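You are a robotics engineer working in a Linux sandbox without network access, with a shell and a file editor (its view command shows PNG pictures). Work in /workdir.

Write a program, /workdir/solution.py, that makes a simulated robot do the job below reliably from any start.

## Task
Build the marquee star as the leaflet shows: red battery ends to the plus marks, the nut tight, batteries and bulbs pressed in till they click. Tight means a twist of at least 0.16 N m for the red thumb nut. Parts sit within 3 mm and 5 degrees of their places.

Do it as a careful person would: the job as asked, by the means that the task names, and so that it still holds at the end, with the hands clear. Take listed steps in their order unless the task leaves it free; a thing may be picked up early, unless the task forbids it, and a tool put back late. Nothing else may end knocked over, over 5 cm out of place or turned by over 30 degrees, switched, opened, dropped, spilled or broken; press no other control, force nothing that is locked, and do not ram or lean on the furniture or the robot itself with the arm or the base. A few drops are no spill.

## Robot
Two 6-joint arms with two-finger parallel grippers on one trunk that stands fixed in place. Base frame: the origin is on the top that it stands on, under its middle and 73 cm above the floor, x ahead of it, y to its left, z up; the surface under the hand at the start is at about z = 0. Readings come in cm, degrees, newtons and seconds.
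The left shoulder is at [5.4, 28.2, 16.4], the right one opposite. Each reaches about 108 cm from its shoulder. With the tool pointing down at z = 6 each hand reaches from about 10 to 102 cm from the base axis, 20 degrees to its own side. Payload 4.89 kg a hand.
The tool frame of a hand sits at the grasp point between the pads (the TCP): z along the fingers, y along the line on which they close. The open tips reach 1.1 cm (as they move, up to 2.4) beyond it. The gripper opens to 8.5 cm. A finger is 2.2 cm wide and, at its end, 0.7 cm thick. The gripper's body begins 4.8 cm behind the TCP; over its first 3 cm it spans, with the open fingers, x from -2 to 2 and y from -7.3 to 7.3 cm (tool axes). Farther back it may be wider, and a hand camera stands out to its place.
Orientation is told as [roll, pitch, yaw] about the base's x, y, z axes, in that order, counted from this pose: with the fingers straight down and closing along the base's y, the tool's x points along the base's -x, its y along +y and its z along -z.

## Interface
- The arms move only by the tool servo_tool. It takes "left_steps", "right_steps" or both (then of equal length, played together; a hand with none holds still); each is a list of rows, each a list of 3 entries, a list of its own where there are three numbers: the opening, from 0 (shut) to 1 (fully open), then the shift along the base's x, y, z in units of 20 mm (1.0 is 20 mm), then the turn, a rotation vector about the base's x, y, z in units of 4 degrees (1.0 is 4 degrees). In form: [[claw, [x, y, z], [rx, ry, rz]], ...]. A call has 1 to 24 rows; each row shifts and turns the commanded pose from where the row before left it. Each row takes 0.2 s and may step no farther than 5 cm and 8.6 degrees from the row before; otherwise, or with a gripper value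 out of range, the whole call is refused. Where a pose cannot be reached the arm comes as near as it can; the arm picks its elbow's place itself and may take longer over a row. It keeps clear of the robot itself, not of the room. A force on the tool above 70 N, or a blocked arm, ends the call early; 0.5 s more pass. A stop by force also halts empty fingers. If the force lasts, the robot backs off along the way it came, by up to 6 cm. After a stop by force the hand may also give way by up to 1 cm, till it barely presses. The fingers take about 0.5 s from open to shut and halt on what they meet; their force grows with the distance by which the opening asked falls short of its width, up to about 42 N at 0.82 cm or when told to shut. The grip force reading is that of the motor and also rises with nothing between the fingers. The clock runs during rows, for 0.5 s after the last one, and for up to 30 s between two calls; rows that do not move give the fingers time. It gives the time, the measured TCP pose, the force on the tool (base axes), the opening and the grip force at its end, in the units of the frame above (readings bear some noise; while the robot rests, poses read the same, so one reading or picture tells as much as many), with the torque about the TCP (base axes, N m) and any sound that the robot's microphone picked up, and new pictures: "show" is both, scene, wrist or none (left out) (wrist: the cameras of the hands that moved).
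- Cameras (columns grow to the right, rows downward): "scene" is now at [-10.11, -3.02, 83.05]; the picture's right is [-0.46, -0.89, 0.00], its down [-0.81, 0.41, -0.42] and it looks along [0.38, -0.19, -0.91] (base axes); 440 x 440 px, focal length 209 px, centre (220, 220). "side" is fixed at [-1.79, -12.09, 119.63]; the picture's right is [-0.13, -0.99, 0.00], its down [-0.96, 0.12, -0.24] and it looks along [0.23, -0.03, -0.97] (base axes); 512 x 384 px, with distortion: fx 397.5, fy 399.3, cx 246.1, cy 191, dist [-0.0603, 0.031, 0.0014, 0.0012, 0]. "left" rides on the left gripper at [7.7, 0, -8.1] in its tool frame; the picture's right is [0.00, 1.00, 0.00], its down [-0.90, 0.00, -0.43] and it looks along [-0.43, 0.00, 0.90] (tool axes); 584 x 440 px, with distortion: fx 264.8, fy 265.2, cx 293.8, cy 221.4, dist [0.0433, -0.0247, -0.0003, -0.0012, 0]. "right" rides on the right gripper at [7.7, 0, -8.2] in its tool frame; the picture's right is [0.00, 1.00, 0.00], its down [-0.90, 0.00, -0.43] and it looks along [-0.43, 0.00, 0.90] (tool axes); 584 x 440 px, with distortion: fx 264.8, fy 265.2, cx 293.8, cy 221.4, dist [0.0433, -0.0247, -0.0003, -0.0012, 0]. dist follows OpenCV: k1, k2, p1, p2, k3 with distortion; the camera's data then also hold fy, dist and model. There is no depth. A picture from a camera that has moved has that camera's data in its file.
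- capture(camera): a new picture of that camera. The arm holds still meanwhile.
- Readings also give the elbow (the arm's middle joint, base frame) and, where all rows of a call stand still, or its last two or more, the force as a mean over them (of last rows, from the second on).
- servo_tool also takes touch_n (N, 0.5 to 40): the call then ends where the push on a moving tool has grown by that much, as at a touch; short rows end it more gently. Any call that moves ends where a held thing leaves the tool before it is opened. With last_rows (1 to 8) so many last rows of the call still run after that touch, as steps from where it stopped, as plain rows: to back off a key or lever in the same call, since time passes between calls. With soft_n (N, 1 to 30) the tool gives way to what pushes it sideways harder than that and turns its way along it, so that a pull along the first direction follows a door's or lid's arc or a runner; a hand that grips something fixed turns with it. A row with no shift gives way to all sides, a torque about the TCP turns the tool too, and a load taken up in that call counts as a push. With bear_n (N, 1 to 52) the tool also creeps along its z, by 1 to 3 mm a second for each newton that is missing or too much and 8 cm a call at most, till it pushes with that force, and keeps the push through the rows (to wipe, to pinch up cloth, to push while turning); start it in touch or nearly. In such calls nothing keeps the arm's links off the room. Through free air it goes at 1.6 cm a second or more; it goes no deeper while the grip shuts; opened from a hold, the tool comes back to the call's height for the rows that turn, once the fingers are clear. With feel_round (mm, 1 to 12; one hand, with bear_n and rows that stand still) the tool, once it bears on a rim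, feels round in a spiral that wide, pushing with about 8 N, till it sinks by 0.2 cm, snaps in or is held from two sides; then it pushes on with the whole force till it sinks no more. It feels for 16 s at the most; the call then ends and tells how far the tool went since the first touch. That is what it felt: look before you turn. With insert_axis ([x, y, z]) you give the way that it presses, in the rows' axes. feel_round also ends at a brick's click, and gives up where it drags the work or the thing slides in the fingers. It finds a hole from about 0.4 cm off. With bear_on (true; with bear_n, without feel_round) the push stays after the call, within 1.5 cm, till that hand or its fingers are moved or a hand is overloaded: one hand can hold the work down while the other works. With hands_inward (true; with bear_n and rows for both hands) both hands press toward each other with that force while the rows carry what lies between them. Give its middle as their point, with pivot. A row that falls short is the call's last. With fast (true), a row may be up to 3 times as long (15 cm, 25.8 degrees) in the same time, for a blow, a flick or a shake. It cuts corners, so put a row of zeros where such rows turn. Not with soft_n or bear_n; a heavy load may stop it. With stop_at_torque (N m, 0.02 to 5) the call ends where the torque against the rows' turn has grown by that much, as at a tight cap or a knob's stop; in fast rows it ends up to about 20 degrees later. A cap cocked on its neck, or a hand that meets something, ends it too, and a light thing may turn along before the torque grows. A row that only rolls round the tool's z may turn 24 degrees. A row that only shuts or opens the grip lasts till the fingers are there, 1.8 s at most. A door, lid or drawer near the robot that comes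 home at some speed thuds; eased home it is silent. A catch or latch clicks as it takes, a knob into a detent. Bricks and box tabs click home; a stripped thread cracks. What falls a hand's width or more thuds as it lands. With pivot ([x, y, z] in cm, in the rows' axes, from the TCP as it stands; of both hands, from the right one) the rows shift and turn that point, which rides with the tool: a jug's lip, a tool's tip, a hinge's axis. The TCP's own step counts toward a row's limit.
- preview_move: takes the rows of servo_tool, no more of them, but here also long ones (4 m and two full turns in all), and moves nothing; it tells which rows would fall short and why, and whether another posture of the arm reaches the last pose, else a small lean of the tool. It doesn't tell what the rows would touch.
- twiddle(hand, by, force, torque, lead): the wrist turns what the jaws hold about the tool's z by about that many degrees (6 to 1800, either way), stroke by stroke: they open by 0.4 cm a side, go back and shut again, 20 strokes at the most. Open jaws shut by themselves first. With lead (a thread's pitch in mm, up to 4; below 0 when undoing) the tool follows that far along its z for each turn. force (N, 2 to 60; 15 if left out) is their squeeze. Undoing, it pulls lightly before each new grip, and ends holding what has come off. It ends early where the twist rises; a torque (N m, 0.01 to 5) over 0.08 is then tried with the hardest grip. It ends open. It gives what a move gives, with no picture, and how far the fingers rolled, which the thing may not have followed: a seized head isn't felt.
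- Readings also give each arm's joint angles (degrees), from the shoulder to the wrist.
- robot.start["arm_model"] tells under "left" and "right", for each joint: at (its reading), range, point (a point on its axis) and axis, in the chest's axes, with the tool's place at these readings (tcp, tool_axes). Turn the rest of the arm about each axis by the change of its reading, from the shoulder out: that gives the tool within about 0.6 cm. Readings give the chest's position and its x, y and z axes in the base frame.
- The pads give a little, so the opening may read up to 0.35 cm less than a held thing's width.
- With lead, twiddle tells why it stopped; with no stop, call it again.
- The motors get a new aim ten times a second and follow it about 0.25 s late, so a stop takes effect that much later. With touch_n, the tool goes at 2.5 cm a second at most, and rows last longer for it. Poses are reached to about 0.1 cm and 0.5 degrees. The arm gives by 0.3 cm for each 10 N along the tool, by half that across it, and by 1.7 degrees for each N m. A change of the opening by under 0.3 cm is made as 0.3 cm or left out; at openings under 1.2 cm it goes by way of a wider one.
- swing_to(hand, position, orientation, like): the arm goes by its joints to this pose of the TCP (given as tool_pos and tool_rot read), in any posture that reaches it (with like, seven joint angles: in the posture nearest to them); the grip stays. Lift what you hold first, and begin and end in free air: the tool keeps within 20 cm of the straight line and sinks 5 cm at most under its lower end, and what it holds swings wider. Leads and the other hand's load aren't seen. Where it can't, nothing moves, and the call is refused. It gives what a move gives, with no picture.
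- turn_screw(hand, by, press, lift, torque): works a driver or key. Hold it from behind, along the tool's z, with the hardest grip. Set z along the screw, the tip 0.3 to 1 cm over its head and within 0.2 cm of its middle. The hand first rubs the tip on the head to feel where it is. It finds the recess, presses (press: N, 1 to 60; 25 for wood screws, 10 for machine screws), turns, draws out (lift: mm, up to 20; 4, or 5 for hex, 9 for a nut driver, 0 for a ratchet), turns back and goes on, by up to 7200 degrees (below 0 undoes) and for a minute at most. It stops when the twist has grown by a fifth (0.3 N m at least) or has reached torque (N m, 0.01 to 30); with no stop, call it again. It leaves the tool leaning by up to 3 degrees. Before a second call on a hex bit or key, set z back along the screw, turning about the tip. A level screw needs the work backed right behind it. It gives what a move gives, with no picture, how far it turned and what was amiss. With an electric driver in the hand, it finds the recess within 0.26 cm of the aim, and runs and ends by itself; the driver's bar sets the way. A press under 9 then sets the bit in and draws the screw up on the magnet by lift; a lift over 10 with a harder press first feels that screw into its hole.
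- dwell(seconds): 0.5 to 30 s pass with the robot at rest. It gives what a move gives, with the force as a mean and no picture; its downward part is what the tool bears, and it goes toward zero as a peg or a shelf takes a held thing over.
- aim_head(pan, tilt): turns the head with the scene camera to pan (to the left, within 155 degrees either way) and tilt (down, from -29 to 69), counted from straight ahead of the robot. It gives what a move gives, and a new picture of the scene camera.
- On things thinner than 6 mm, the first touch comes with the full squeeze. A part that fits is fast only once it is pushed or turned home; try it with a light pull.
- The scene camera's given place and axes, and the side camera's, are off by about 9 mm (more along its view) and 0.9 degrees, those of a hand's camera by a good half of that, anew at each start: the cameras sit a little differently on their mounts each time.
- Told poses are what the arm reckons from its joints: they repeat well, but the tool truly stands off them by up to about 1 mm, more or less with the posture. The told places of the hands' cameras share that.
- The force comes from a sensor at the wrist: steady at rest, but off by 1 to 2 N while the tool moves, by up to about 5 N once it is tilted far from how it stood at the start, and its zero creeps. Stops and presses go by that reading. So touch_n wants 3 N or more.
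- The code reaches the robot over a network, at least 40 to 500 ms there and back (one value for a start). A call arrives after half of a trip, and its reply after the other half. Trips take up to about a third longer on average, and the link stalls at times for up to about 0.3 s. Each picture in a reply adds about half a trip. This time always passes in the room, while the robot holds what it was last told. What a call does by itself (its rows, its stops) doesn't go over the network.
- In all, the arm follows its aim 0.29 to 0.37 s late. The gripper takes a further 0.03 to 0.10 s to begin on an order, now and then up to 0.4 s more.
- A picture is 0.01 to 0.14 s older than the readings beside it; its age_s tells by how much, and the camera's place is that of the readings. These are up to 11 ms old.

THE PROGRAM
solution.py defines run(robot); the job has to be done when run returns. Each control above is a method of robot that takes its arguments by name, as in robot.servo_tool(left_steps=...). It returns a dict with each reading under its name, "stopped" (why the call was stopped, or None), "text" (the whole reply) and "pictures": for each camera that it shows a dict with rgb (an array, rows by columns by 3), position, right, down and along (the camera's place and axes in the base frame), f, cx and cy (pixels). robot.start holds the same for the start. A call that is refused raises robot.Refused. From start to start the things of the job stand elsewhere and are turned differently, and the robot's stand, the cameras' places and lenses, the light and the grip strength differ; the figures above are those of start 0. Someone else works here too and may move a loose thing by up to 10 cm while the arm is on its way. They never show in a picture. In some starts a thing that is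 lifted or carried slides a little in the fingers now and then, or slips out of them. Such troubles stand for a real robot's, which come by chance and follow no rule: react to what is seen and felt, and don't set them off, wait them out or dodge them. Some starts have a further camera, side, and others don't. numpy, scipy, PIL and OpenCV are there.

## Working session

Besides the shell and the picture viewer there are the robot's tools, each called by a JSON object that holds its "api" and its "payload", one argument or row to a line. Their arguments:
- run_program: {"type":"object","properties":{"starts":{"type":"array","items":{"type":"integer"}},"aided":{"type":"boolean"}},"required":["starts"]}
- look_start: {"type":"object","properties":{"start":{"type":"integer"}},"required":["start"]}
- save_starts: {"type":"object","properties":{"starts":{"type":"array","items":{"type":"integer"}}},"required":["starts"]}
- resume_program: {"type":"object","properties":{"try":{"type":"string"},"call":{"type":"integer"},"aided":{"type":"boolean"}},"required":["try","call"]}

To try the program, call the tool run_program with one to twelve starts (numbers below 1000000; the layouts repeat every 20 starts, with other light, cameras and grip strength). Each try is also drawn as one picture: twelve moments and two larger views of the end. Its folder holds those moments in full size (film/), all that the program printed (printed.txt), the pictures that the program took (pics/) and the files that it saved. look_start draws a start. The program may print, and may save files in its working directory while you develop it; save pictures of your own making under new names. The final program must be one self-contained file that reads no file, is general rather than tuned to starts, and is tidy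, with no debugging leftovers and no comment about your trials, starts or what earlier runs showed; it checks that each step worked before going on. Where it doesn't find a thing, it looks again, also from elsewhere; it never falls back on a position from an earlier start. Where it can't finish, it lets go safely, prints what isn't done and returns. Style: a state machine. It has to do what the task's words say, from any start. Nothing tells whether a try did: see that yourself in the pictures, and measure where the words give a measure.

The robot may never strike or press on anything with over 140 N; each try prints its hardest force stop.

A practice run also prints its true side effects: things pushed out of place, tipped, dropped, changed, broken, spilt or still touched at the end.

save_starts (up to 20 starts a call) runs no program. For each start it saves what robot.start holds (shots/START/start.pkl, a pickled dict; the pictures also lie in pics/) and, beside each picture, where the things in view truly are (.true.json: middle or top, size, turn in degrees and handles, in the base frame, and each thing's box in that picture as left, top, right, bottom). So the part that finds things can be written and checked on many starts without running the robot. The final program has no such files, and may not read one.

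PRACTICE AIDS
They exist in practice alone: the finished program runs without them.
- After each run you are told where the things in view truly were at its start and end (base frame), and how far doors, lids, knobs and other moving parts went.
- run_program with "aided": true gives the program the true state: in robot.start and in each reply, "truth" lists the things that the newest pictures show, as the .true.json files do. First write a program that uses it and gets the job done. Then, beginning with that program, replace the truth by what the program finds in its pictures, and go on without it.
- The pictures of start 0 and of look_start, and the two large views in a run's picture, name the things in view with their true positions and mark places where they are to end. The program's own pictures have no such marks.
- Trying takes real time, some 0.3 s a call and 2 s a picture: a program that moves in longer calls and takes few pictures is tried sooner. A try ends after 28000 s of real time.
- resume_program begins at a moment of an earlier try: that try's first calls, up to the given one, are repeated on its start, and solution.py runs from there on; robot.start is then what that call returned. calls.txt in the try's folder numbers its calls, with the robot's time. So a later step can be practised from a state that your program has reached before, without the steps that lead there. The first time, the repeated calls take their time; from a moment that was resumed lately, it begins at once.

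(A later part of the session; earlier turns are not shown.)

```bash
cd /workdir && cat src/a_base.py src/b_arm.py src/c_view.py
```

```text
"""Builds the marquee star: batteries, keeper, face, rosette, nut, red bulbs, gold bulbs.

Lengths are in cm, angles in degrees, forces in newtons.
"""
from collections import namedtuple
from dataclasses import dataclass
from enum import Enum
from functools import cached_property
from itertools import product

import cv2
import numpy as np
from scipy.optimize import least_squares
from scipy.spatial.distance import cdist
from scipy.spatial.transform import Rotation

# ---------------------------------------------------------------- geometry

EX, EY, UP = np.eye(3)
FINGERS_DOWN = np.diag([-1.0, 1.0, -1.0])
Pose = namedtuple("Pose", "p R")


class Trouble(Exception):
    """A step did not go as it should; the state machine decides what follows."""


class OutOfReach(Trouble):
    """This arm cannot get there; the other one may."""


def vec(*values):
    return np.array(values, float)


def norm(v):
    return np.linalg.norm(v, axis=-1)


def unit(v):
    return v / (norm(v)[..., None] + 1e-12)


def wrap(angle, period=360.0):
    return (angle + period / 2) % period - period / 2


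def rotation(vector):
    return Rotation.from_rotvec(vector, degrees=True).as_matrix()


def rotation_vector(R):
    return Rotation.from_matrix(R).as_rotvec(degrees=True)


def angle_between(a, b):
    return np.degrees(np.arccos(np.clip(np.sum(unit(a) * unit(b), -1), -1, 1)))


def swing(a, b):
    """The smallest rotation vector that takes direction a to direction b."""
    return unit(np.cross(a, b)) * angle_between(a, b)


def bearing(v):
    return np.degrees(np.arctan2(v[1], v[0]))


def direction(yaw, rise=0.0):
    yaw, rise = np.broadcast_arrays(np.radians(yaw), np.radians(rise))
    return np.stack([np.cos(yaw) * np.cos(rise), np.sin(yaw) * np.cos(rise), np.sin(rise)], -1)


def attitude(yaw, pitch=0.0):
    """Tool axes; a positive pitch leans the wrist toward the yaw and lifts the camera's side."""
    return rotation(yaw * UP) @ rotation(pitch * EY) @ FINGERS_DOWN


def lean_and_yaw(R):
    lean = swing(-UP, R[:, 2])
    return lean, bearing(rotation(-lean) @ -R[:, 0])


def shifted(pose, shift):
    return Pose(pose.p + shift, pose.R)


def alike(a, b, distance, angle):
    return norm(a.p - b.p) < distance and angle_between(a.R, b.R).max() < angle


def circle(centre, radius, count, start=0.0):
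    return centre + radius * direction(start + np.linspace(0, 360, count, endpoint=False))


def line(a, b, step):
    return np.linspace(a, b, int(norm(np.subtract(b, a)) / step) + 2)


# ---------------------------------------------------------------- the kit

BOARD_TOP, TRAY_FLOOR, SOCKET_TOP, FACE_TOP, WALL_TOP, STUD_TOP = 0.9, 1.3, 3.3, 3.7, 3.9, 7.2
SOCKETS = np.vstack([circle(SOCKET_TOP * UP, r, 5) for r in (5.59, 9.385)])
POSTS = circle(SOCKET_TOP * UP, 5.5, 5, 36)
PLUS_MARKS = np.array([[2.08, -3.55, TRAY_FLOOR], [-2.08, -3.55, TRAY_FLOOR]])


def star_outline(tip, notch, z, step):
    corners = [r * direction(36.0 * k) + z * UP for k, r in zip(range(11), [tip, notch] * 6)]
    return np.vstack([line(a, b, step)[:-1] for a, b in zip(corners, corners[1:])])


@dataclass
class Frame:
    """A place and a turn about the vertical."""
    origin: np.ndarray
    yaw: float

    def to_base(self, points):
        return self.origin + np.asarray(points, float) @ rotation(self.yaw * UP).T

    def from_base(self, points):
        return (np.asarray(points, float) - self.origin) @ rotation(self.yaw * UP)


# ---------------------------------------------------------------- the arms

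FULL_OPENING = 8.53
CAMERA_AT = vec(7.7, 0.0, -8.1)
WRIST_LENGTH, WRIST_OFFSET, TWIST_LIMIT = 24.2, 13.4, 168.0


def tip_reach(width):
    """How far the fingertips stand beyond the TCP at this opening."""
    return float(np.interp(width, [0, 1.3, 2.5, 4.3, 6.5, 8.53], [2.41, 2.43, 2.41, 2.2, 1.8, 1.12]))


class Arm:
    """One arm with its gripper and hand camera. It keeps track of the pose last commanded."""

    def __init__(self, robot, side):
        self.robot, self.side = robot, side
        self.inward = 1.0 if side == "right" else -1.0
        self.foot = vec(*robot.start["arm_model"][side]["point"][0])
        self.reply = robot.start
        self.aim = self.pose
        self.aim_weight = 1
        self.opening = FULL_OPENING
        self.mount = np.zeros(6)
        self.gains = np.ones(3)
        self.clicks = 0

    def send(self, control, **arguments):
        try:
            self.reply = getattr(self.robot, control)(**arguments)
        except self.robot.Refused as refusal:
            raise Trouble(f"the {self.side} arm refused a move: {refusal}") from refusal
        self.clicks += any(sound in self.reply["text"].partition("heard:")[2] for sound in ("snap", "click"))

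    def reading(self, name):
        return np.array(self.reply[f"{self.side}_{name}"], float)

    @property
    def pose(self):
        turn = Rotation.from_euler("xyz", self.reading("tool_rot"), degrees=True).as_matrix()
        return Pose(self.reading("tool_pos"), turn @ FINGERS_DOWN)

    @property
    def width(self):
        return float(self.reading("grip_width"))

    @property
    def stopped(self):
        return self.reply["stopped"] is not None

    def wrist(self, pose):
        """The wrist's centre, the arm plane's normal and the axis of the last joint but one."""
        centre = pose.p - WRIST_LENGTH * pose.R[:, 2]
        out = (centre - self.foot)[:2]
        aside = np.degrees(np.arcsin(min(1.0, WRIST_OFFSET / norm(out))))
        across = direction(bearing(out) - self.inward * aside + 90)
        return centre, across, unit(np.cross(pose.R[:, 2], across))

    def twist(self, pose):
        """The angle of the last joint."""
        axis = self.wrist(pose)[2]
        return np.degrees(np.arctan2(-axis @ pose.R[:, 1], -axis @ pose.R[:, 0]))

    def path(self, stops, step=4.0, start=None):
        """Poses a row apart through the stops, turning the way that the last joint allows."""
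        poses, here = [], start or self.aim
        for there in stops:
            (lean0, yaw0), (lean1, yaw1) = lean_and_yaw(here.R), lean_and_yaw(there.R)
            expected = self.twist(there) - self.twist(here) + bearing(
                (self.wrist(there)[1] @ rotation(bearing(self.wrist(here)[1]) * UP)))
            spin = expected + wrap(yaw1 - yaw0 - expected)
            turning = np.hypot(spin, norm(lean1 - lean0)) + 0.25 * min(abs(spin), norm(lean1 - lean0))
            count = int(max(norm(there.p - here.p) / step, turning / 8.0)) + 1
            for t in np.arange(1, count + 1) / count:
                R = rotation(lean0 + t * (lean1 - lean0)) @ attitude(yaw0 + t * spin)
                poses.append(Pose(here.p + t * (there.p - here.p), R))
            here = there
        return poses

    def rows(self, poses):
        claw = float(np.clip(self.opening / FULL_OPENING, 0, 1))
        return [[claw, ((b.p - a.p) / 2).tolist(), (rotation_vector(b.R @ a.R.T) / 4).tolist()]
                for a, b in zip([self.aim] + poses, poses)]

    def can_follow(self, poses):
        """Whether the arm reaches all these poses in turn without meeting the robot."""
        if max(abs(self.twist(pose)) for pose in poses) > max(TWIST_LIMIT, abs(self.twist(self.aim)) + 1):
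            return False
        chosen = np.unique(np.linspace(0, len(poses) - 1, 24).round().astype(int))
        try:
            reply = self.robot.preview_move(**{self.side + "_steps": self.rows([poses[i] for i in chosen])})
        except self.robot.Refused:
            return False
        return "every row is in reach" in reply["text"]

    def follow(self, poses, picture=False, **options):
        """Runs along the poses; returns whether the last one was reached without a stop."""
        for first in range(0, len(poses), 24):
            part, before = poses[first:first + 24], self.aim
            show = "wrist" if picture and first + 24 >= len(poses) else "none"
            self.send("servo_tool", **{self.side + "_steps": self.rows(part)}, show=show, **options)
            self.aim = part[-1]
            if "bear_n" in options or "soft_n" in options or "out of reach" in self.reply["text"]:
                self.lose_aim()
                return False
            if self.stopped:
                if "on the row's line" in self.reply["stopped"]:
                    way = unit(self.aim.p - before.p)
                    self.aim = Pose(before.p + way * ((self.pose.p - before.p) @ way), self.aim.R)
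                    self.aim_weight = min(self.aim_weight, 2)
                else:
                    self.lose_aim()
                return False
        return True

    def lose_aim(self):
        self.aim, self.aim_weight = self.pose, 0

    def settle_aim(self):
        """In free air the measured pose tells where the commanded one lies."""
        share = 1.0 / (self.aim_weight + 1)
        self.aim_weight = min(self.aim_weight + 1, 9)
        turn = rotation(share * rotation_vector(self.pose.R @ self.aim.R.T))
        self.aim = Pose(self.aim.p + share * (self.pose.p - self.aim.p), turn @ self.aim.R)

    def glide(self, poses, picture=False):
        """A move through free air that ends at rest."""
        if not self.follow(poses + poses[-1:], picture):
            reason = (self.reply["stopped"] or "out of reach").partition(";")[0].rpartition(": ")[2]
            raise Trouble(f"the {self.side} arm did not finish its move: {reason}")
        self.settle_aim()

    def move(self, *stops, step=4.0, picture=False):
        self.glide(self.path(stops, step), picture)

    def rise(self, height):
        """Goes straight up by this much, or as far as the arm reaches."""
        poses = self.path([shifted(self.aim, height * UP)], 1.0)
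        if not self.follow(poses + poses[-1:]) and self.stopped:
            raise Trouble(f"the {self.side} arm was stopped as it rose")
        self.settle_aim()

    def feel(self, pose, force=4.0, step=0.25):
        """Goes straight toward the pose till it touches; returns whether it touched."""
        return not self.follow(self.path([pose], step), touch_n=force)

    def grip(self, opening):
        self.opening = opening
        self.follow([self.aim])

    def view(self):
        """The hand camera's picture from where the arm now rests."""
        pictures = self.reply.get("pictures", {})
        if self.side not in pictures or self.reply is self.robot.start:
            pictures = self.robot.capture(camera=self.side)["pictures"]
        return View(pictures[self.side], self.mount, self.gains, self.pose, self.width)


def looking_at(target, distance, yaw, pitch):
    """The tool pose whose camera sees the target from this distance, clear of the fingers."""
    R = attitude(yaw, pitch)
    sight = R @ vec(-np.sin(np.radians(12)), 0, np.cos(np.radians(12)))
    return Pose(target - distance * sight - R @ CAMERA_AT, R)


# ---------------------------------------------------------------- pictures

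FINGER_ROW = 252


def ramp(values, low, high):
    return np.clip((values - low) / (high - low), 0, 1)


class View:
    """A picture with its camera, corrected by the camera's error on its mount."""

    def __init__(self, picture, mount, gains, tool, width):
        self.rgb = picture["rgb"].astype(np.float32) * gains.astype(np.float32)
        u, _, vt = np.linalg.svd(np.array([picture["right"], picture["down"], picture["along"]], float).T)
        self.told = Pose(vec(*picture["position"]), u @ vt)
        self.focal = vec(picture["f"], picture.get("fy", picture["f"]))
        self.middle = vec(picture["cx"], picture["cy"])
        self.dist = vec(*picture.get("dist", np.zeros(5)))
        self.tool, self.width = tool, width
        self.remount(mount)

    def remount(self, mount):
        self.eye = self.told.p + self.told.R @ mount[:3]
        self.axes = self.told.R @ rotation(mount[3:6])

    def project(self, points):
        d = (points - self.eye) @ self.axes
        depth = np.maximum(d[..., 2], 1e-3)
        x, y = np.clip(d[..., 0] / depth, -1.6, 1.6), np.clip(d[..., 1] / depth, -1.2, 1.2)
        k1, k2, p1, p2, k3 = self.dist
        r2 = x * x + y * y
        k = 1 + r2 * (k1 + r2 * (k2 + r2 * k3))
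        return self.middle + self.focal * np.stack([x * k + 2 * p1 * x * y + p2 * (r2 + 2 * x * x),
                                                    y * k + 2 * p2 * x * y + p1 * (r2 + 2 * y * y)], -1)

    def at_height(self, point, z):
        """Where the line of sight through a point passes the height z."""
        ray = point - self.eye
        return self.eye + ray * (z - self.eye[2]) / ray[2]

    def sample(self, image, pixels):
        grid = pixels.reshape(-1, pixels.shape[-2], 2).astype(np.float32)
        values = cv2.remap(image, grid, None, cv2.INTER_LINEAR)
        return values.reshape(pixels.shape[:-1] + image.shape[2:])

    def from_above(self, image, centre, half, cell):
        """The image laid on the level plane through centre; rows run along x, columns along y."""
        steps = np.arange(-round(half / cell), round(half / cell) + 1) * cell
        return self.sample(image, self.project(centre + steps[:, None, None] * EX + steps[None, :, None] * EY))

    @cached_property
    def smooth(self):
        return cv2.GaussianBlur(self.rgb, (0, 0), 0.7)

    @cached_property
    def white(self):
        return self.rgb.min(2)

    @cached_property
    def red(self):
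        r, g, b = np.moveaxis(self.smooth, 2, 0)
        return ramp((r - 2 * np.maximum(g, b) + b) / (r + 8), 0.1, 0.45)

    @cached_property
    def gold(self):
        r, g, b = np.moveaxis(self.smooth, 2, 0)
        return ramp((r - b) / (r + 4), 0.42, 0.64) * ramp(g / (r + 4), 0.5, 0.64)

    @cached_property
    def teal(self):
        r, g, b = np.moveaxis(self.smooth, 2, 0)
        return ramp((np.minimum(g, b) - r) / (g + 8), 0.08, 0.4)

    @cached_property
    def tones(self):
        """Logarithms of the colours: their differences do not depend on the light."""
        return np.log(cv2.GaussianBlur(self.rgb, (0, 0), 0.6) + 12)

    @cached_property
    def pale(self):
        return self.tones.min(2)

    @cached_property
    def bright(self):
        return self.tones.max(2)

    @cached_property
    def tint(self):
        return self.bright - self.pale

    @cached_property
    def ink(self):
        return np.minimum(self.tint, 0.8)

    @cached_property
    def beige(self):
        r, g, b = np.moveaxis(self.smooth, 2, 0)
        return ramp((r - b) / (r + 4), 0.02, 0.2) * ramp((r - b) / (r + 4), 0.5, 0.36)

    @cached_property
    def glitter(self):
        speckle = self.bright - cv2.medianBlur(self.bright, 5)
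        return ramp(cv2.GaussianBlur(np.minimum(np.abs(speckle), 0.1) * self.beige, (0, 0), 1.5), 0.015, 0.05)

    @cached_property
    def dark(self):
        return ramp(cv2.blur(self.bright, (61, 61)) - self.bright, 0.25, 0.55) * (1 - self.beige)

    def ray(self, pixel):
        matrix = np.array([[self.focal[0], 0, self.middle[0]], [0, self.focal[1], self.middle[1]], [0, 0, 1]])
        return self.axes @ np.r_[cv2.undistortPoints(vec([pixel]), matrix, self.dist).ravel(), 1]

    def spots(self, image, size, z):
        """The places at height z where the image has a blob of about this size."""
        blur = 0.5 * size * self.focal[0] / (self.eye[2] - z)
        level = cv2.GaussianBlur(image, (0, 0), blur)
        peaks = (level > 0.42) & (level >= cv2.dilate(level, np.ones((int(2 * blur) * 2 + 1,) * 2)))
        _, _, _, pixels = cv2.connectedComponentsWithStats(peaks[:FINGER_ROW].astype(np.uint8))
        return [self.at_height(self.eye + self.ray(pixel), z) for pixel in pixels[1:]]

    def sees(self, points, margin=0.0):
        """Whether the points, with this much room around them, lie in the picture above the fingers."""
        u, v = np.moveaxis(self.project(points), -1, 0)
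        room = margin * self.focal[0] / norm(points - self.eye)
        return (u > room) & (u < self.rgb.shape[1] - room) & (v > room) & (v < FINGER_ROW - room)


def best_match(scores):
    """The peak of a square score map, as an offset from its middle in cells, and its height."""
    i, j = np.unravel_index(scores.argmax(), scores.shape)
    if not (0 < i < len(scores) - 1 and 0 < j < len(scores) - 1):
        return np.zeros(3), 0.0
    offset = [(a - c) / (2 * (a - 2 * b + c) - 1e-9) for a, b, c in (scores[i - 1:i + 2, j], scores[i, j - 1:j + 2])]
    return vec(i + offset[0], j + offset[1], 0) - (len(scores) - 1) / 2 * (EX + EY), scores[i, j]


def find_ring(view, image, centre, search, radii=(0.57, 0.87), cell=0.04):
    """The pixel at the middle of a bright level ring near centre, or None."""
    size = round((radii[1] + 0.15) / cell)
    steps = np.arange(-size, size + 1) * cell
    r = np.hypot(steps[:, None], steps[None, :])
    ring = cv2.GaussianBlur(((r > radii[0]) & (r < radii[1])).astype(np.float32), (0, 0), 1.2)
    patch = view.from_above(image, centre, size * cell + search, cell)
    scores = cv2.matchTemplate(patch, ring, cv2.TM_CCOEFF_NORMED, mask=(r < size * cell).astype(np.float32))
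    offset, score = best_match(np.nan_to_num(scores, nan=0.0, posinf=0.0, neginf=0.0))
    return view.project(centre + cell * offset) if score > 0.68 else None


def find_star(view, image, z, outline, cell=0.25):
    """The frame in which a star's outline best fits the image, and the score of that fit."""
    centre = view.at_height(view.eye + view.axes @ vec(0, -0.2, 1), z)
    plan = cv2.GaussianBlur(view.from_above(image, centre, 45, cell), (0, 0), 1.2)
    plan += np.random.default_rng(0).normal(0, 0.02, plan.shape).astype(np.float32)
    size, found = round(16 / cell), []
    for yaw in np.arange(-36.0, 36.0, 2.0):
        drawn = np.zeros((2 * size + 1, 2 * size + 1), np.float32)
        rows, columns = (Frame(np.zeros(3), yaw).to_base(outline)[:, :2] / cell + size).round().astype(int).T
        drawn[rows, columns] = 1
        offset, score = best_match(cv2.matchTemplate(plan, cv2.GaussianBlur(drawn, (0, 0), 1.8), cv2.TM_CCOEFF_NORMED))
        found.append((score, yaw, centre + cell * offset))
    score, yaw, place = max(found, key=lambda f: f[0])
    return Frame(place * (EX + EY), yaw), score


def find_tray(view):
    """The tray's rough frame by its red wall, or None."""
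    tray, score = find_star(view, view.red, WALL_TOP, star_outline(13.3, 6.35, 0, 0.1))
    return tray if score > 0.5 else None


def fit_camera(views, tray, mount):
    """Fits the camera's error on its mount and the tray's frame to the rims of the sockets."""
    def misfit(q):
        sockets = Frame(q[6:9], q[9]).to_base(SOCKETS)
        for view in views:
            view.remount(q[:6])
        return np.concatenate([view.project(sockets[k]) - pixel for view, k, pixel in rims]
                              + [q[:3] / 2.0, q[3:6] / 2.0, q[8:9] / 0.08])

    def rough(view):
        seen = find_tray(view) or tray
        return Frame(seen.origin, tray.yaw + wrap(seen.yaw - tray.yaw, 72))

    q, frames = np.r_[mount, tray.origin, tray.yaw], [rough(view) for view in views]
    for search, loss in ((1.5, "soft_l1"), (0.5, "cauchy")):
        rims = [(view, k, find_ring(view, view.white, frame.to_base(socket), search))
                for view, frame in zip(views, frames) for k, socket in enumerate(SOCKETS)]
        rims = [rim for rim in rims if rim[2] is not None]
        if len(rims) < 4 * len(views):
            raise Trouble("too few sockets of the tray were seen")
        q = least_squares(misfit, q, loss=loss, x_scale=[1, 1, 1, 3, 3, 3, 1, 1, 1, 3]).x
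        error, frames = np.median(np.abs(misfit(q))), [Frame(q[6:9], q[9])] * len(views)
    return q[:6], frames[0], error


def face_plus_marks(views, tray):
    """The tray's frame turned by fifths so that the plus marks lie where the kit has them."""
    def redness(frame):
        marks = frame.to_base(PLUS_MARKS)[:, None] + circle(np.zeros(3), 0.12, 6)
        return np.mean([view.sample(view.red, view.project(marks)).mean(1) for view in views], 0).min()

    best = max((Frame(tray.origin, wrap(tray.yaw + 72 * k)) for k in range(5)), key=redness)
    if redness(best) < 0.2:
        raise Trouble("the plus marks were not seen")
    return best


def white_balance(views, tray):
    """Gains for red, green and blue that make the rims of the sockets neutral."""
    rims = tray.to_base(SOCKETS[:5])[:, None] + circle(np.zeros(3), 0.72, 12)
    colours = np.vstack([view.sample(view.smooth, view.project(rims)).reshape(-1, 3) for view in views])
    bright = colours[(colours.min(1) > np.median(colours.min(1))) & (colours.max(1) < 250)]
    return np.median(bright.mean(1, keepdims=True) / bright, 0) if len(bright) > 20 else np.ones(3)
```

```bash
cd /workdir && cat src/d_parts.py src/e_bench.py src/f_grasp.py
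```

```text
# ---------------------------------------------------------------- the parts and how they look

BULBS, DISCS = ("red bulb", "gold bulb"), ("rosette", "nut")
WIDTHS = {"red bulb": 2.3, "gold bulb": 2.3, "battery": 1.4, "keeper": 1.8, "rosette": 4.2, "nut": 2.5, "face": 2.8}


def balls(points, radius):
    return np.c_[np.reshape(points, (-1, 3)), np.broadcast_to(radius, np.size(points) // 3)]


# Each kind as a cluster of balls: across the axis (level), across it again, along it, radius.
BULB_BODY = balls(np.outer([0, -1.35, -2.1, -2.6, -3.1], UP), [1.15, 0.82, 0.5, 0.5, 0.5])
BODIES = {"red bulb": BULB_BODY, "gold bulb": BULB_BODY,
          "battery": balls(np.outer(np.linspace(-1.85, 1.85, 7), UP), 0.7),
          "keeper": balls([(x, 0, z) for x in (-0.68, 0, 0.68) for z in np.linspace(-2.68, 2.68, 11)], 0.22),
          "rosette": balls(np.vstack([circle(0 * UP, 1.65, 14), circle(0 * UP, 0.8, 5)]), 0.45),
          "nut": balls([circle(z * UP, r, 10) for z, r in ((-0.3, 0.55), (0.0, 0.9), (0.3, 0.9))], 0.35)}


def body(kind, centre, axis):
    """The centres of a kind's balls for many poses at once."""
    level = unit(np.cross(UP, axis) + 1e-6 * EY)
    return centre[..., None, :] + BODIES[kind][:, :3] @ np.stack([level, np.cross(axis, level), axis], -2)


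@dataclass(eq=False)
class Part:
    """A bulb's centre is that of its globe and its axis runs from the stem to the globe.

    A battery's axis points to its red end, a keeper's along its length, a disc's along its hole.
    """
    kind: str
    centre: np.ndarray
    axis: np.ndarray
    score: float = 0.0

    def at(self, along):
        return self.centre + np.multiply.outer(along, self.axis)

    @property
    def balls(self):
        return balls(body(self.kind, self.centre, self.axis), BODIES[self.kind][:, 3])

    def in_hand(self, tool):
        return Part(self.kind, (self.centre - tool.p) @ tool.R, self.axis @ tool.R, self.score)

    def carried(self, tool):
        return Part(self.kind, tool.p + tool.R @ self.centre, tool.R @ self.axis, self.score)


class Edges:
    """Contrasts across the edges that a round part would show in a view, for many poses at once."""

    def __init__(self, view, centre, axis, blur):
        self.view, self.centre, self.axis = view, centre[:, None], axis[:, None]
        self.sight = unit(view.eye - self.centre)
        self.side = unit(np.cross(self.axis, self.sight) + 1e-6)
        self.front = np.cross(self.side, self.axis)
        self.facing = np.sign(np.sum(self.axis * self.sight, -1, keepdims=True))
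        self.gap = blur + 1.1 * norm(view.eye - centre.mean(0)) / view.focal[0]

    def across(self, image, points, outward):
        pairs = points + np.multiply.outer([-self.gap, self.gap], outward)
        inner, outer = self.view.sample(image, self.view.project(pairs))
        return inner - outer

    def radial(self, angles, front=None):
        angles = np.radians(angles)[:, None]
        return np.cos(angles) * (self.front if front is None else front) + np.sin(angles) * self.side

    def ball(self, image, radius, along=0.0, arc=(-140, 140, 24)):
        """An arc of a ball's outline; its angles count from the side to which the axis points."""
        outward = self.radial(np.linspace(*arc), np.cross(self.sight, self.side))
        return self.across(image, self.centre + along * self.axis + radius * outward, outward)

    def sides(self, image, start, end, radius, count):
        along = np.repeat(np.linspace(start, end, count), 2)[:, None]
        outward = self.radial(np.tile([-90, 90], count))
        return self.across(image, self.centre + along * self.axis + radius * outward, outward)

    def seam(self, image, along, radius, way):
        """The near half of a circle round the axis, crossed along the axis."""
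        points = self.centre + along * self.axis + radius * self.radial(np.linspace(-60, 60, 7))
        return self.across(image, points, way * self.axis + 0 * points)

    def end(self, image, along, radius, way, count=7):
        """The half of an end's rim that belongs to the outline."""
        outward = -way * self.facing * self.radial(np.linspace(-75, 75, count))
        return self.across(image, self.centre + along * self.axis + radius * outward, 0.8 * (outward + way * self.axis))

    def mean(self, image, offsets):
        return self.view.sample(image, self.view.project(self.centre + offsets)).mean(1)

    def on_ball(self, image, radius):
        return self.mean(image, radius * self.radial(np.linspace(-135, 135, 10), np.cross(self.sight, self.side)))

    def on_band(self, image, along, radius):
        return self.mean(image, along * self.axis + radius * self.radial(np.linspace(-50, 50, 6)))

    def on_end(self, image, along, radius):
        return self.mean(image, self.facing * along * self.axis + radius * self.radial(np.arange(0, 360, 30)))

    def ring(self, image, along, radius):
        outward = self.radial(np.arange(0, 360, 30))
        return self.across(image, self.centre + self.facing * along * self.axis + radius * outward, outward)


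def lighter(contrast, scale=0.4):
    return np.tanh(contrast / scale).mean(1)


def differing(contrast):
    return np.tanh(np.abs(contrast).max(2) / 0.3).mean(1)


def sharp(contrast, scale):
    size = np.abs(contrast).max(2)
    return (size / (size + scale)).mean(1)


def bulb_score(e, colour, radius):
    pale, tones = e.view.pale, e.view.tones
    collar = (lighter(e.seam(pale, -1.09, 0.86, 1), 0.6) + lighter(e.seam(pale, -1.59, 0.86, -1), 0.6)
              + lighter(e.sides(pale, -1.2, -1.5, 0.86, 3))) / 3
    flanks, tip = e.sides(tones, -2.0, -3.25, 0.485, 7), e.end(tones, -3.58, 0.38, -1)
    stem = 0.4 * differing(flanks) + 0.35 * lighter(flanks[..., 2]) + 0.25 * differing(tip)
    neutral = ramp(e.on_band(e.view.tint, -1.36, 0.86), 0.45, 0.15)
    coloured = ramp(e.on_ball(colour, 0.8), -0.2, 0.8)
    return coloured * (0.5 * e.ball(colour, radius).mean(1) + neutral * (0.27 * collar + 0.23 * stem))


def held_bulb_score(e):
    """Between the fingers a bulb is in shade and its stem may be lighter or darker than what lies behind."""
    tones = e.view.tones
    return (0.25 * sharp(e.ball(tones, 1.115, 0, (-50, 50, 11)), 0.6)
            + 0.15 * lighter(e.seam(e.view.pale, -1.06, 0.84, 1), 1.3)
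            + 0.1 * sharp(e.sides(tones, -1.2, -1.4, 0.84, 3), 0.4) + 0.1 * sharp(e.seam(tones, -1.5, 0.84, -1), 0.2)
            + 0.2 * sharp(e.sides(tones, -2.0, -3.1, 0.485, 7), 0.25)
            + 0.15 * sharp(e.ball(tones, 0.485, -3.22, (120, 240, 9)), 0.15))


def battery_score(e):
    red, teal = e.view.red, e.view.teal
    return (0.35 * e.sides(teal, -2.25, 0.8, 0.7, 10).mean(1) + 0.25 * e.sides(red, 1.2, 2.25, 0.7, 4).mean(1)
            + 0.1 * e.seam(red, 1.0, 0.7, -1).mean(1) + 0.1 * e.seam(teal, 1.0, 0.7, 1).mean(1)
            + 0.1 * e.seam(red, 2.4, 0.7, 1).mean(1) + 0.1 * e.seam(teal, -2.4, 0.7, -1).mean(1))


def nut_score(e):
    outline = sum(e.end(e.view.red, along, 1.23, way, 12).mean(1) for along, way in ((0.65, 1), (-0.3, -1))) / 2
    hole = -lighter(e.ring(e.view.bright, 0.65, 0.28), 0.6)
    return (0.6 * outline + 0.4 * hole) * ramp(e.on_end(e.view.red, 0.65, 0.75), -0.2, 0.8)


def rosette_score(e):
    outline = sum(e.end(e.view.glitter, 0.3 * way, 2.12, way, 12).mean(1) for way in (1, -1))
    hole = -lighter(e.ring(e.view.bright, 0.45, 0.335), 0.6)
    return (0.5 * outline + 0.5 * hole) * ramp(e.on_end(e.view.beige, 0.45, 1.2), -0.2, 0.7)


def keeper_edges(e, image, count):
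    """Contrasts across the keeper's two sides, its two ends and the rim of its hole."""
    level = unit(np.cross(UP, e.axis))
    top = e.centre + 0.2 * np.cross(e.axis, level)
    along, across = np.linspace(-2.6, 2.6, count)[:, None] * e.axis, np.linspace(-0.7, 0.7, 5)[:, None] * level
    radial = np.concatenate([np.cos(a) * level + np.sin(a) * e.axis for a in np.arange(12) * np.pi / 6], 1)
    rims = [(top + along + 0.9 * way * level, way * level) for way in (1, -1)]
    rims += [(top + across + 2.9 * way * e.axis, way * e.axis) for way in (1, -1)] + [(top + 0.48 * radial, -radial)]
    return [e.across(image, points, outward + 0 * points) for points, outward in rims]


def keeper_score(e):
    return -0.2 * sum(lighter(contrast) for contrast in keeper_edges(e, e.view.bright, 9))


def laid_keeper_score(e):
    """Over the batteries the keeper's sides show by their colour more than by their darkness."""
    return np.dot([0.35, 0.35, 0.15, 0.15, 0], [sharp(contrast, 0.4) for contrast in keeper_edges(e, e.view.tones, 19)])


SCORES = {"red bulb": lambda e: bulb_score(e, e.view.red, 1.115),
          "gold bulb": lambda e: bulb_score(e, e.view.gold, 1.095),
          "battery": battery_score, "keeper": keeper_score, "nut": nut_score, "rosette": rosette_score}
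HELD_SCORES = {**SCORES, "red bulb": held_bulb_score, "gold bulb": held_bulb_score}
LEAST_SCORE = {"red bulb": 0.53, "gold bulb": 0.34, "battery": 0.48, "keeper": 0.46, "nut": 0.64, "rosette": 0.56}
SIGNS = [("teal", 0.9, ["battery"]), ("gold", 1.15, ["gold bulb"]), ("red", 1.15, ["red bulb", "nut"]),
         ("glitter", 2.0, ["rosette"]), ("dark", 1.3, ["keeper"])]


def fit_part(guess, views, shift, turn, cost, rounds=18, scoring=SCORES):
    """The pose near the guess whose edges best match the views, found by an evolving population.

    cost(kind, centres, axes) weighs against poses that are unlikely for other reasons.
    """
    random = np.random.default_rng(0)
    centre, axis = np.tile(guess.centre, (12, 1)), np.tile(guess.axis, (12, 1))
    for k in range(rounds):
        spread, count = 0.76 ** k, 100 if k == 0 else 14
        steps = random.normal(size=(2, 12 * count, 3)) * random.uniform(0.2, 1.2, (2, 12 * count, 1)) * spread
        steps[:, :12] = 0
        centre = np.tile(centre, (count, 1)) + shift * steps[0]
        axis = unit(np.tile(axis, (count, 1)) + turn * steps[1])
        scores = np.mean([scoring[guess.kind](Edges(view, centre, axis, 0.5 * shift * spread ** 1.5))
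                          for view in views], 0)
        best = np.argsort(-scores + cost(guess.kind, centre, axis))[:12]
        centre, axis = centre[best], axis[best]
    return Part(guess.kind, centre[0], axis[0], scores[best[0]])


# ---------------------------------------------------------------- the bench round the tray (tray's frame)

BOARD_LOW, BOARD_HIGH = vec(-13.55, -41.9, -9.0), vec(42.0, 41.9, BOARD_TOP)
LEAFLET_FOOT, LEAFLET_HALF, LEAFLET_RISE, ROOM_WALL = 18.8, 21.0, 29.7 * direction(0, 60.5), 43.5
CUPS = np.array([(-2.02 + 6.05 * i, 17.4 + 5.45 * j, 0) for i in range(2) for j in range(5)])
PINS = np.array([(x, y, 0) for x in (-10.2, -8.4) for y in (18.1, 22.0, 25.9, 29.8)])
KEEPER_PEG = vec(-7.95, 37.5, 0)


def columns(feet, heights, radius):
    return balls(np.reshape(feet, (-1, 1, 3)) * (EX + EY) + np.outer(heights, UP), radius)


FIXTURES = np.vstack([
    columns(CUPS, [1.5, 2.1], 1.1), columns([circle(cup, 0.75, 8) for cup in CUPS], [2.85], 0.36),
    columns(PINS, [1.3, 1.8], 0.33), columns(KEEPER_PEG, [1.3, 2.0, 2.6], 0.45),
    columns(circle(0 * UP, 7.5, 5, 36), [1.7, 2.6], 0.65),
    balls([line(foot, foot + LEAFLET_RISE, 1.3) for foot in
           line(vec(LEAFLET_FOOT + 0.9, -20.3, BOARD_TOP), vec(LEAFLET_FOOT + 0.9, 20.3, BOARD_TOP), 1.3)], 1.0)])
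WALL_AND_STUD = np.vstack([columns(star_outline(13.6, 6.55, 0, 0.45), [2.0, 2.9, WALL_TOP - 0.25], 0.25),
                           columns(0 * UP, np.arange(3.6, STUD_TOP, 0.47), 0.32)])
TRAY_INSIDE = np.vstack([
    columns([circle(socket, 0.6, 6) for socket in SOCKETS], [2.0, SOCKET_TOP - 0.28], 0.28),
    columns(POSTS, [2.0, SOCKET_TOP - 0.4], 0.4), columns(0 * UP, [1.7, 2.3, 2.9], 0.45),
    columns([(x + side, y, 0) for x in (-2.03, 2.03) for side in (-0.9, 0.9) for y in (-1.85, -1.55, 1.55, 1.85)],
            [1.6, 2.0], 0.17),
    columns([(x + side, y, 0) for x in (-2.03, 2.03) for side in (-0.4, 0, 0.4) for y in (-2.8, 2.8)],
            [1.9, 2.5], 0.17)])
FACE_BOSS = columns(circle(0 * UP, 1.05, 12), [FACE_TOP + 0.4, FACE_TOP + 1.05], 0.35)

# The gripper as boxes: x from and to, y from and to (from the pad's face or the middle), height over the tips.
FINGER_BOXES = np.array([(-1.1, 1.1, 0, 0.75, 0, 3.8), (-0.8, 0.8, 0, 1.4, 1.2, 3.8),
                         (-1.35, 1.35, 0, 2.2, 3.0, 4.0), (-1.4, 1.4, 0, 3.1, 3.8, 5.5)])
BODY_BOXES = np.array([(-2.0, 2.0, 1.0, 7.0, 5.3, 10), (-2.0, 2.0, -1, 7.0, 7.0, 10),
                       (-5.7, 3.9, -1, 3.9, 10, 24), (3.9, 10.0, -1, 4.5, 9.5, 14)])


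def hand_boxes(opening):
    """Middles and half sizes of the boxes of one half of the gripper, in the tool's frame."""
    boxes = np.vstack([FINGER_BOXES + opening / 2 * vec(0, 0, 1, 1, 0, 0), BODY_BOXES]).reshape(-1, 3, 2)
    boxes[:, 2] = np.where(np.arange(len(boxes)) < len(boxes) - 3, tip_reach(opening), 2.4)[:, None] - boxes[:, 2]
    return boxes.mean(2), np.ptp(boxes, axis=2) / 2


def box_distance(offset, half):
    beyond = np.abs(offset) - half
    return norm(np.maximum(beyond, 0)) + np.minimum(beyond.max(-1), 0)


def hand_gap(pose, opening, things):
    """The least distance between the gripper and a set of balls (3 at the most)."""
    middles, halves = hand_boxes(opening)
    local = (things[:, :3] - pose.p) @ pose.R
    local[:, 1] = np.abs(local[:, 1])
    near = box_distance(local - vec(2, 0, -10), vec(8, 8, 13)) < 4
    return (box_distance(local[near, None] - middles, halves).min(1) - things[near, 3]).min(initial=3.0)


def inside_star(points, tip=13.4, notch=6.4):
    turn = np.radians(np.abs(wrap(np.degrees(np.arctan2(points[..., 1], points[..., 0])), 72)))
    reach = np.hypot(points[..., 0], points[..., 1])
    edge = notch * direction(36) - tip * EX
    return (reach * np.cos(turn) - tip) * edge[1] - reach * np.sin(turn) * edge[0] < 0


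class Bench:
    """What stands on the table: the board with its fixtures, the loose parts and the fitted ones."""

    def __init__(self, tray):
        self.tray, self.star, self.loose, self.fitted, self.face_on = tray, tray, [], [], False

    def track(self, views):
        """The star has some play between the board's pins: finds it anew by the rims of its open sockets."""
        rims = SOCKETS + self.face_on * (FACE_TOP - SOCKET_TOP) * UP
        rims = [rim for rim in rims if all(norm(self.star.from_base(part.centre) - rim) > 2.5 for part in self.fitted)]
        found = [(view, rim, find_ring(view, view.ink if self.face_on else view.white, self.star.to_base(rim), 0.6))
                 for view in views for rim in rims]
        found = [entry for entry in found if entry[2] is not None]

        def moved(q):
            return Frame(self.star.origin + q * (EX + EY), self.star.yaw + q[2])

        def misfit(q):
            return np.concatenate([view.project(moved(q).to_base(rim)) - pixel for view, rim, pixel in found]
                                  + [q * (1.0, 1.0, 0.3)])

        q = least_squares(misfit, np.zeros(3), loss="soft_l1").x
        self.star = moved(q)

    def height_over_ground(self, points):
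        local = self.tray.from_base(points)
        board = box_distance(local - (BOARD_LOW + BOARD_HIGH) / 2, (BOARD_HIGH - BOARD_LOW) / 2)
        star = np.where(inside_star(local), local[..., 2] - (FACE_TOP if self.face_on else TRAY_FLOOR), np.inf)
        return np.minimum(np.minimum(local[..., 2], board), star)

    def ground(self, point):
        local = self.tray.from_base(point)
        if inside_star(local):
            return FACE_TOP if self.face_on else TRAY_FLOOR
        return BOARD_TOP if np.all((BOARD_LOW < local)[:2] & (local < BOARD_HIGH)[:2]) else 0.0

    def off_star(self, point):
        return not inside_star(self.tray.from_base(point), 16.0, 7.4)

    def unrest(self, kind, centres, axes):
        """How far poses are from lying at rest: as low as may be, but not in the ground."""
        points = body(kind, centres, axes)
        gap = (self.height_over_ground(points) - BODIES[kind][:, 3]).min(-1)
        return 0.12 * (points[..., 2].mean(-1) - gap) + 0.08 * np.abs(gap) + 0.2 * np.maximum(-gap - 0.15, 0)

    def leaflet_hides(self, view, point):
        eye, point = self.tray.from_base([view.eye, point])
        normal = unit(np.cross(EY, LEAFLET_RISE))
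        near, far = (np.array([eye, point]) - vec(LEAFLET_FOOT, 0, BOARD_TOP)) @ normal
        return near * far < 0 and abs((eye + (point - eye) * near / (near - far))[1]) < LEAFLET_HALF + 0.5

    def showing(self, place, views):
        return [view for view in views if view.sees(place, 2.5) and not self.leaflet_hides(view, place)]

    def obstacles(self, skip=None):
        fixed = [(self.tray, FIXTURES), (self.star, WALL_AND_STUD),
                 (self.star, FACE_BOSS if self.face_on else TRAY_INSIDE)]
        parts = [part.balls for part in self.loose + self.fitted if part is not skip]
        return np.vstack([balls(frame.to_base(things[:, :3]), things[:, 3]) for frame, things in fixed] + parts)

    def clearance(self, arm, poses, opening, skip=None, held=None):
        """For each pose, the room left round the hand, the wrist and a held part (3 at the most).

        Room under the fingertips counts threefold, since heights are known best.
        """
        things = self.obstacles(skip)
        middles, halves = hand_boxes(opening)
        corners = (middles[:, None] + halves[:, None] * np.array(list(product((-1, 1), repeat=3)))).reshape(-1, 3)
        corners = np.vstack([corners, corners * (1, -1, 1)])
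        room = []
        for pose in poses:
            centre, across, axis = arm.wrist(pose)
            own = balls([centre - back * axis - aside * arm.inward * across
                         for back, aside in ((-1, 0), (5, 0), (11, 0), (10, 6.5), (10, 13))], 5.8)
            if held:
                own = np.vstack([own, held.carried(pose).balls])
            gaps = [hand_gap(pose, opening, things),
                    (cdist(things[:, :3], own[:, :3]) - things[:, 3:] - own[:, 3]).min()]
            own = np.vstack([own, balls(pose.p + corners @ pose.R.T, 0.0)])
            gaps.append(3 * (self.height_over_ground(own[:, :3]) - own[:, 3]).min())
            gaps.append((ROOM_WALL - self.tray.from_base(own[:, :3])[:, 0] - own[:, 3]).min())
            room.append(min(gaps))
        return np.array(room)

    def identify(self, kind, place, views):
        """The part of this kind that lies at the place, or None."""
        views = sorted(self.showing(place, views), key=lambda view: norm(view.eye - place))[:3]
        if not views:
            return None

        def unrest(*pose):
            return self.unrest(*pose) * (3 if len(views) == 1 else 1)

        axis, turn = (UP, 0.3) if kind in DISCS else (0 * UP, 1.0)
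        first = fit_part(Part(kind, place, axis), views, 0.7, turn, unrest, 14)
        second = fit_part(Part(kind, first.centre, axis), views, 0.12 if kind in BULBS else 0.5, turn, unrest, 14)
        part = fit_part(max(first, second, key=lambda p: p.score), views, 0.15, 0.25, unrest, 14)
        if kind in DISCS and angle_between(part.axis, UP) < 15:
            flat = fit_part(Part(kind, part.centre, UP), views, 0.15, 0.0, unrest, 14)
            part = flat if flat.score > part.score - 0.06 else part
        return part if part.score > LEAST_SCORE[kind] else None

    def update(self, views, wanted, stray=None):
        """Brings the list of loose parts up to date, at the wanted places that the views show.

        On the star itself only a stray part of the kind named is looked for.
        """
        def examined(kind, place):
            return wanted(place) and (kind == stray or self.off_star(place))

        self.loose = [part for part in self.loose
                      if not (examined(part.kind, part.centre) and self.showing(part.centre, views))]
        for colour, size, kinds in SIGNS:
            spots = [(view, spot) for view in views for spot in view.spots(getattr(view, colour), size, 1.7)]
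            tried = []
            for view, spot in sorted(spots, key=lambda s: norm(s[0].eye - s[1])):
                spot = view.at_height(spot, self.ground(view.at_height(spot, FACE_TOP)) + 0.9)
                known = self.loose + self.fitted
                taken = [part.balls for part in known] + tried
                if self.leaflet_hides(view, spot) or any((norm(b[:, :3] - spot) - b[:, 3]).min() < 0.3 for b in taken):
                    continue
                tried.append(balls(spot, 0.3))
                parts = [self.identify(kind, spot, views) for kind in kinds if examined(kind, spot)]
                best = max(filter(None, parts), key=lambda part: part.score, default=None)
                if best and all(norm(best.centre - other.centre) > 1.3 for other in known):
                    self.loose.append(best)


# ---------------------------------------------------------------- grasps

Grasp = namedtuple("Grasp", "pose width cost")


def grasp_at(point, R, width, aside, height, cost):
    """The grasp that has the point between the pads, aside from their middle and this far over the tips."""
    return Grasp(Pose(point - R @ vec(aside, 0, tip_reach(width) - height), R), width, cost)


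def heading_and_rise(axis):
    return bearing(axis), 90 - angle_between(axis, UP)


def fitting_grasps(part):
    """Grasps from which the part can go straight to its place."""
    (heading, rise), width = heading_and_rise(part.axis), WIDTHS[part.kind]
    if part.kind in BULBS:
        for slant, turn in product((26, 30, 34), (0, -7, 7)):
            if 20 < 90 - rise - slant < 53:
                yield grasp_at(part.centre, attitude(heading + turn, 90 - rise - slant), width, -0.4, 0.6,
                               abs(slant - 30) / 50 + abs(turn) / 70)
    elif part.kind == "battery":
        for way, end in product((1, -1), (1, -1)):
            pitch = 12 * end - rise
            yield grasp_at(part.at(1.7 * end), attitude(heading + 90 * (1 - way), way * pitch), width, 0, 0.35,
                           abs(pitch) / 100 + 0.2 * (way < 0))
    elif part.kind == "keeper":
        for turn, along in product((0, 180), (0, -1.7, 1.7)):
            raised = part.centre[2] > 1.5 and along == 0
            yield grasp_at(part.at(along), attitude(heading + turn), width, 0, 0.4 if raised else 0.12, abs(along) / 4)
    elif rise > 77:
        for yaw in range(0, 360, 10):
            yield grasp_at(part.centre, attitude(yaw), width, 0, 0.3, 0)


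def shifting_grasps(part):
    """Grasps that will do for taking the part to a clear place.

    A hold is: the place along the part, the width there, the turn of the hand, and the place on the pads.
    """
    (heading, rise), width = heading_and_rise(part.axis), WIDTHS[part.kind]
    if part.kind in BULBS:
        holds = [*product([0], [width], np.add.outer((0, 180), range(-40, 41, 10)).flat, (-0.8, -0.4, 0, 0.4, 0.8),
                          (0.6, 0.2)),
                 *product([-2.1], [1.72], (0, 180), [0], [0.4]),
                 *product((-2.85, -3.3, -3.9), [1.0], (0, 180), [0], [0.3]),
                 *product([-1.2], [4.7], (90, 270), (-0.6, 0, 0.6), [0.55])]
    elif part.kind in DISCS:
        holds = product([0], [width], range(0, 360, 10 if rise > 77 else 180), (-0.5, 0, 0.5), (0.3, 0))
    else:
        heights, length = ((0.45, 0.2), 5.0) if part.kind == "battery" else ([0.12], 5.8)
        holds = [*product((-2, -1, 0, 1, 2), [width], (0, 180), [0], heights),
                 *product([0], [length], (90, 270), (-0.7, -0.35, 0, 0.35, 0.7), heights[:1])]
    leans = np.vstack([0 * UP, circle(0 * UP, 18, 4 if part.kind in BULBS + ("battery",) else 0, heading)])
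    for (along, width, turn, aside, height), lean in product(holds, leans):
        cost = norm(lean) / 120 + abs(aside) / 5 + abs(along) / 12 + 0.15 * (height < 0.25) + 0.3 * (width > 4.5)
        grasp = grasp_at(part.at(along), rotation(lean) @ attitude(heading + turn), width, aside, height, cost)
        if part.kind not in BULBS or along or hand_gap(grasp.pose, width, part.balls) > -0.03:
            yield grasp


def seat_poses(held, goal):
    """Tool poses that put the held part at the goal."""
    if goal.kind in BULBS + DISCS:
        upright = rotation(swing(FINGERS_DOWN @ held.axis, UP)) @ FINGERS_DOWN
        attitudes = [rotation(yaw * UP) @ upright for yaw in range(0, 360, 15)]
    else:
        attitudes = []
        for axis in [goal.axis] + [-goal.axis] * (goal.kind == "keeper"):
            R = attitude(bearing(axis) - bearing(FINGERS_DOWN @ held.axis))
            attitudes.append(rotation(swing(R @ held.axis, axis)) @ R)
    return [Pose(goal.centre - R @ held.centre, R) for R in attitudes]
```

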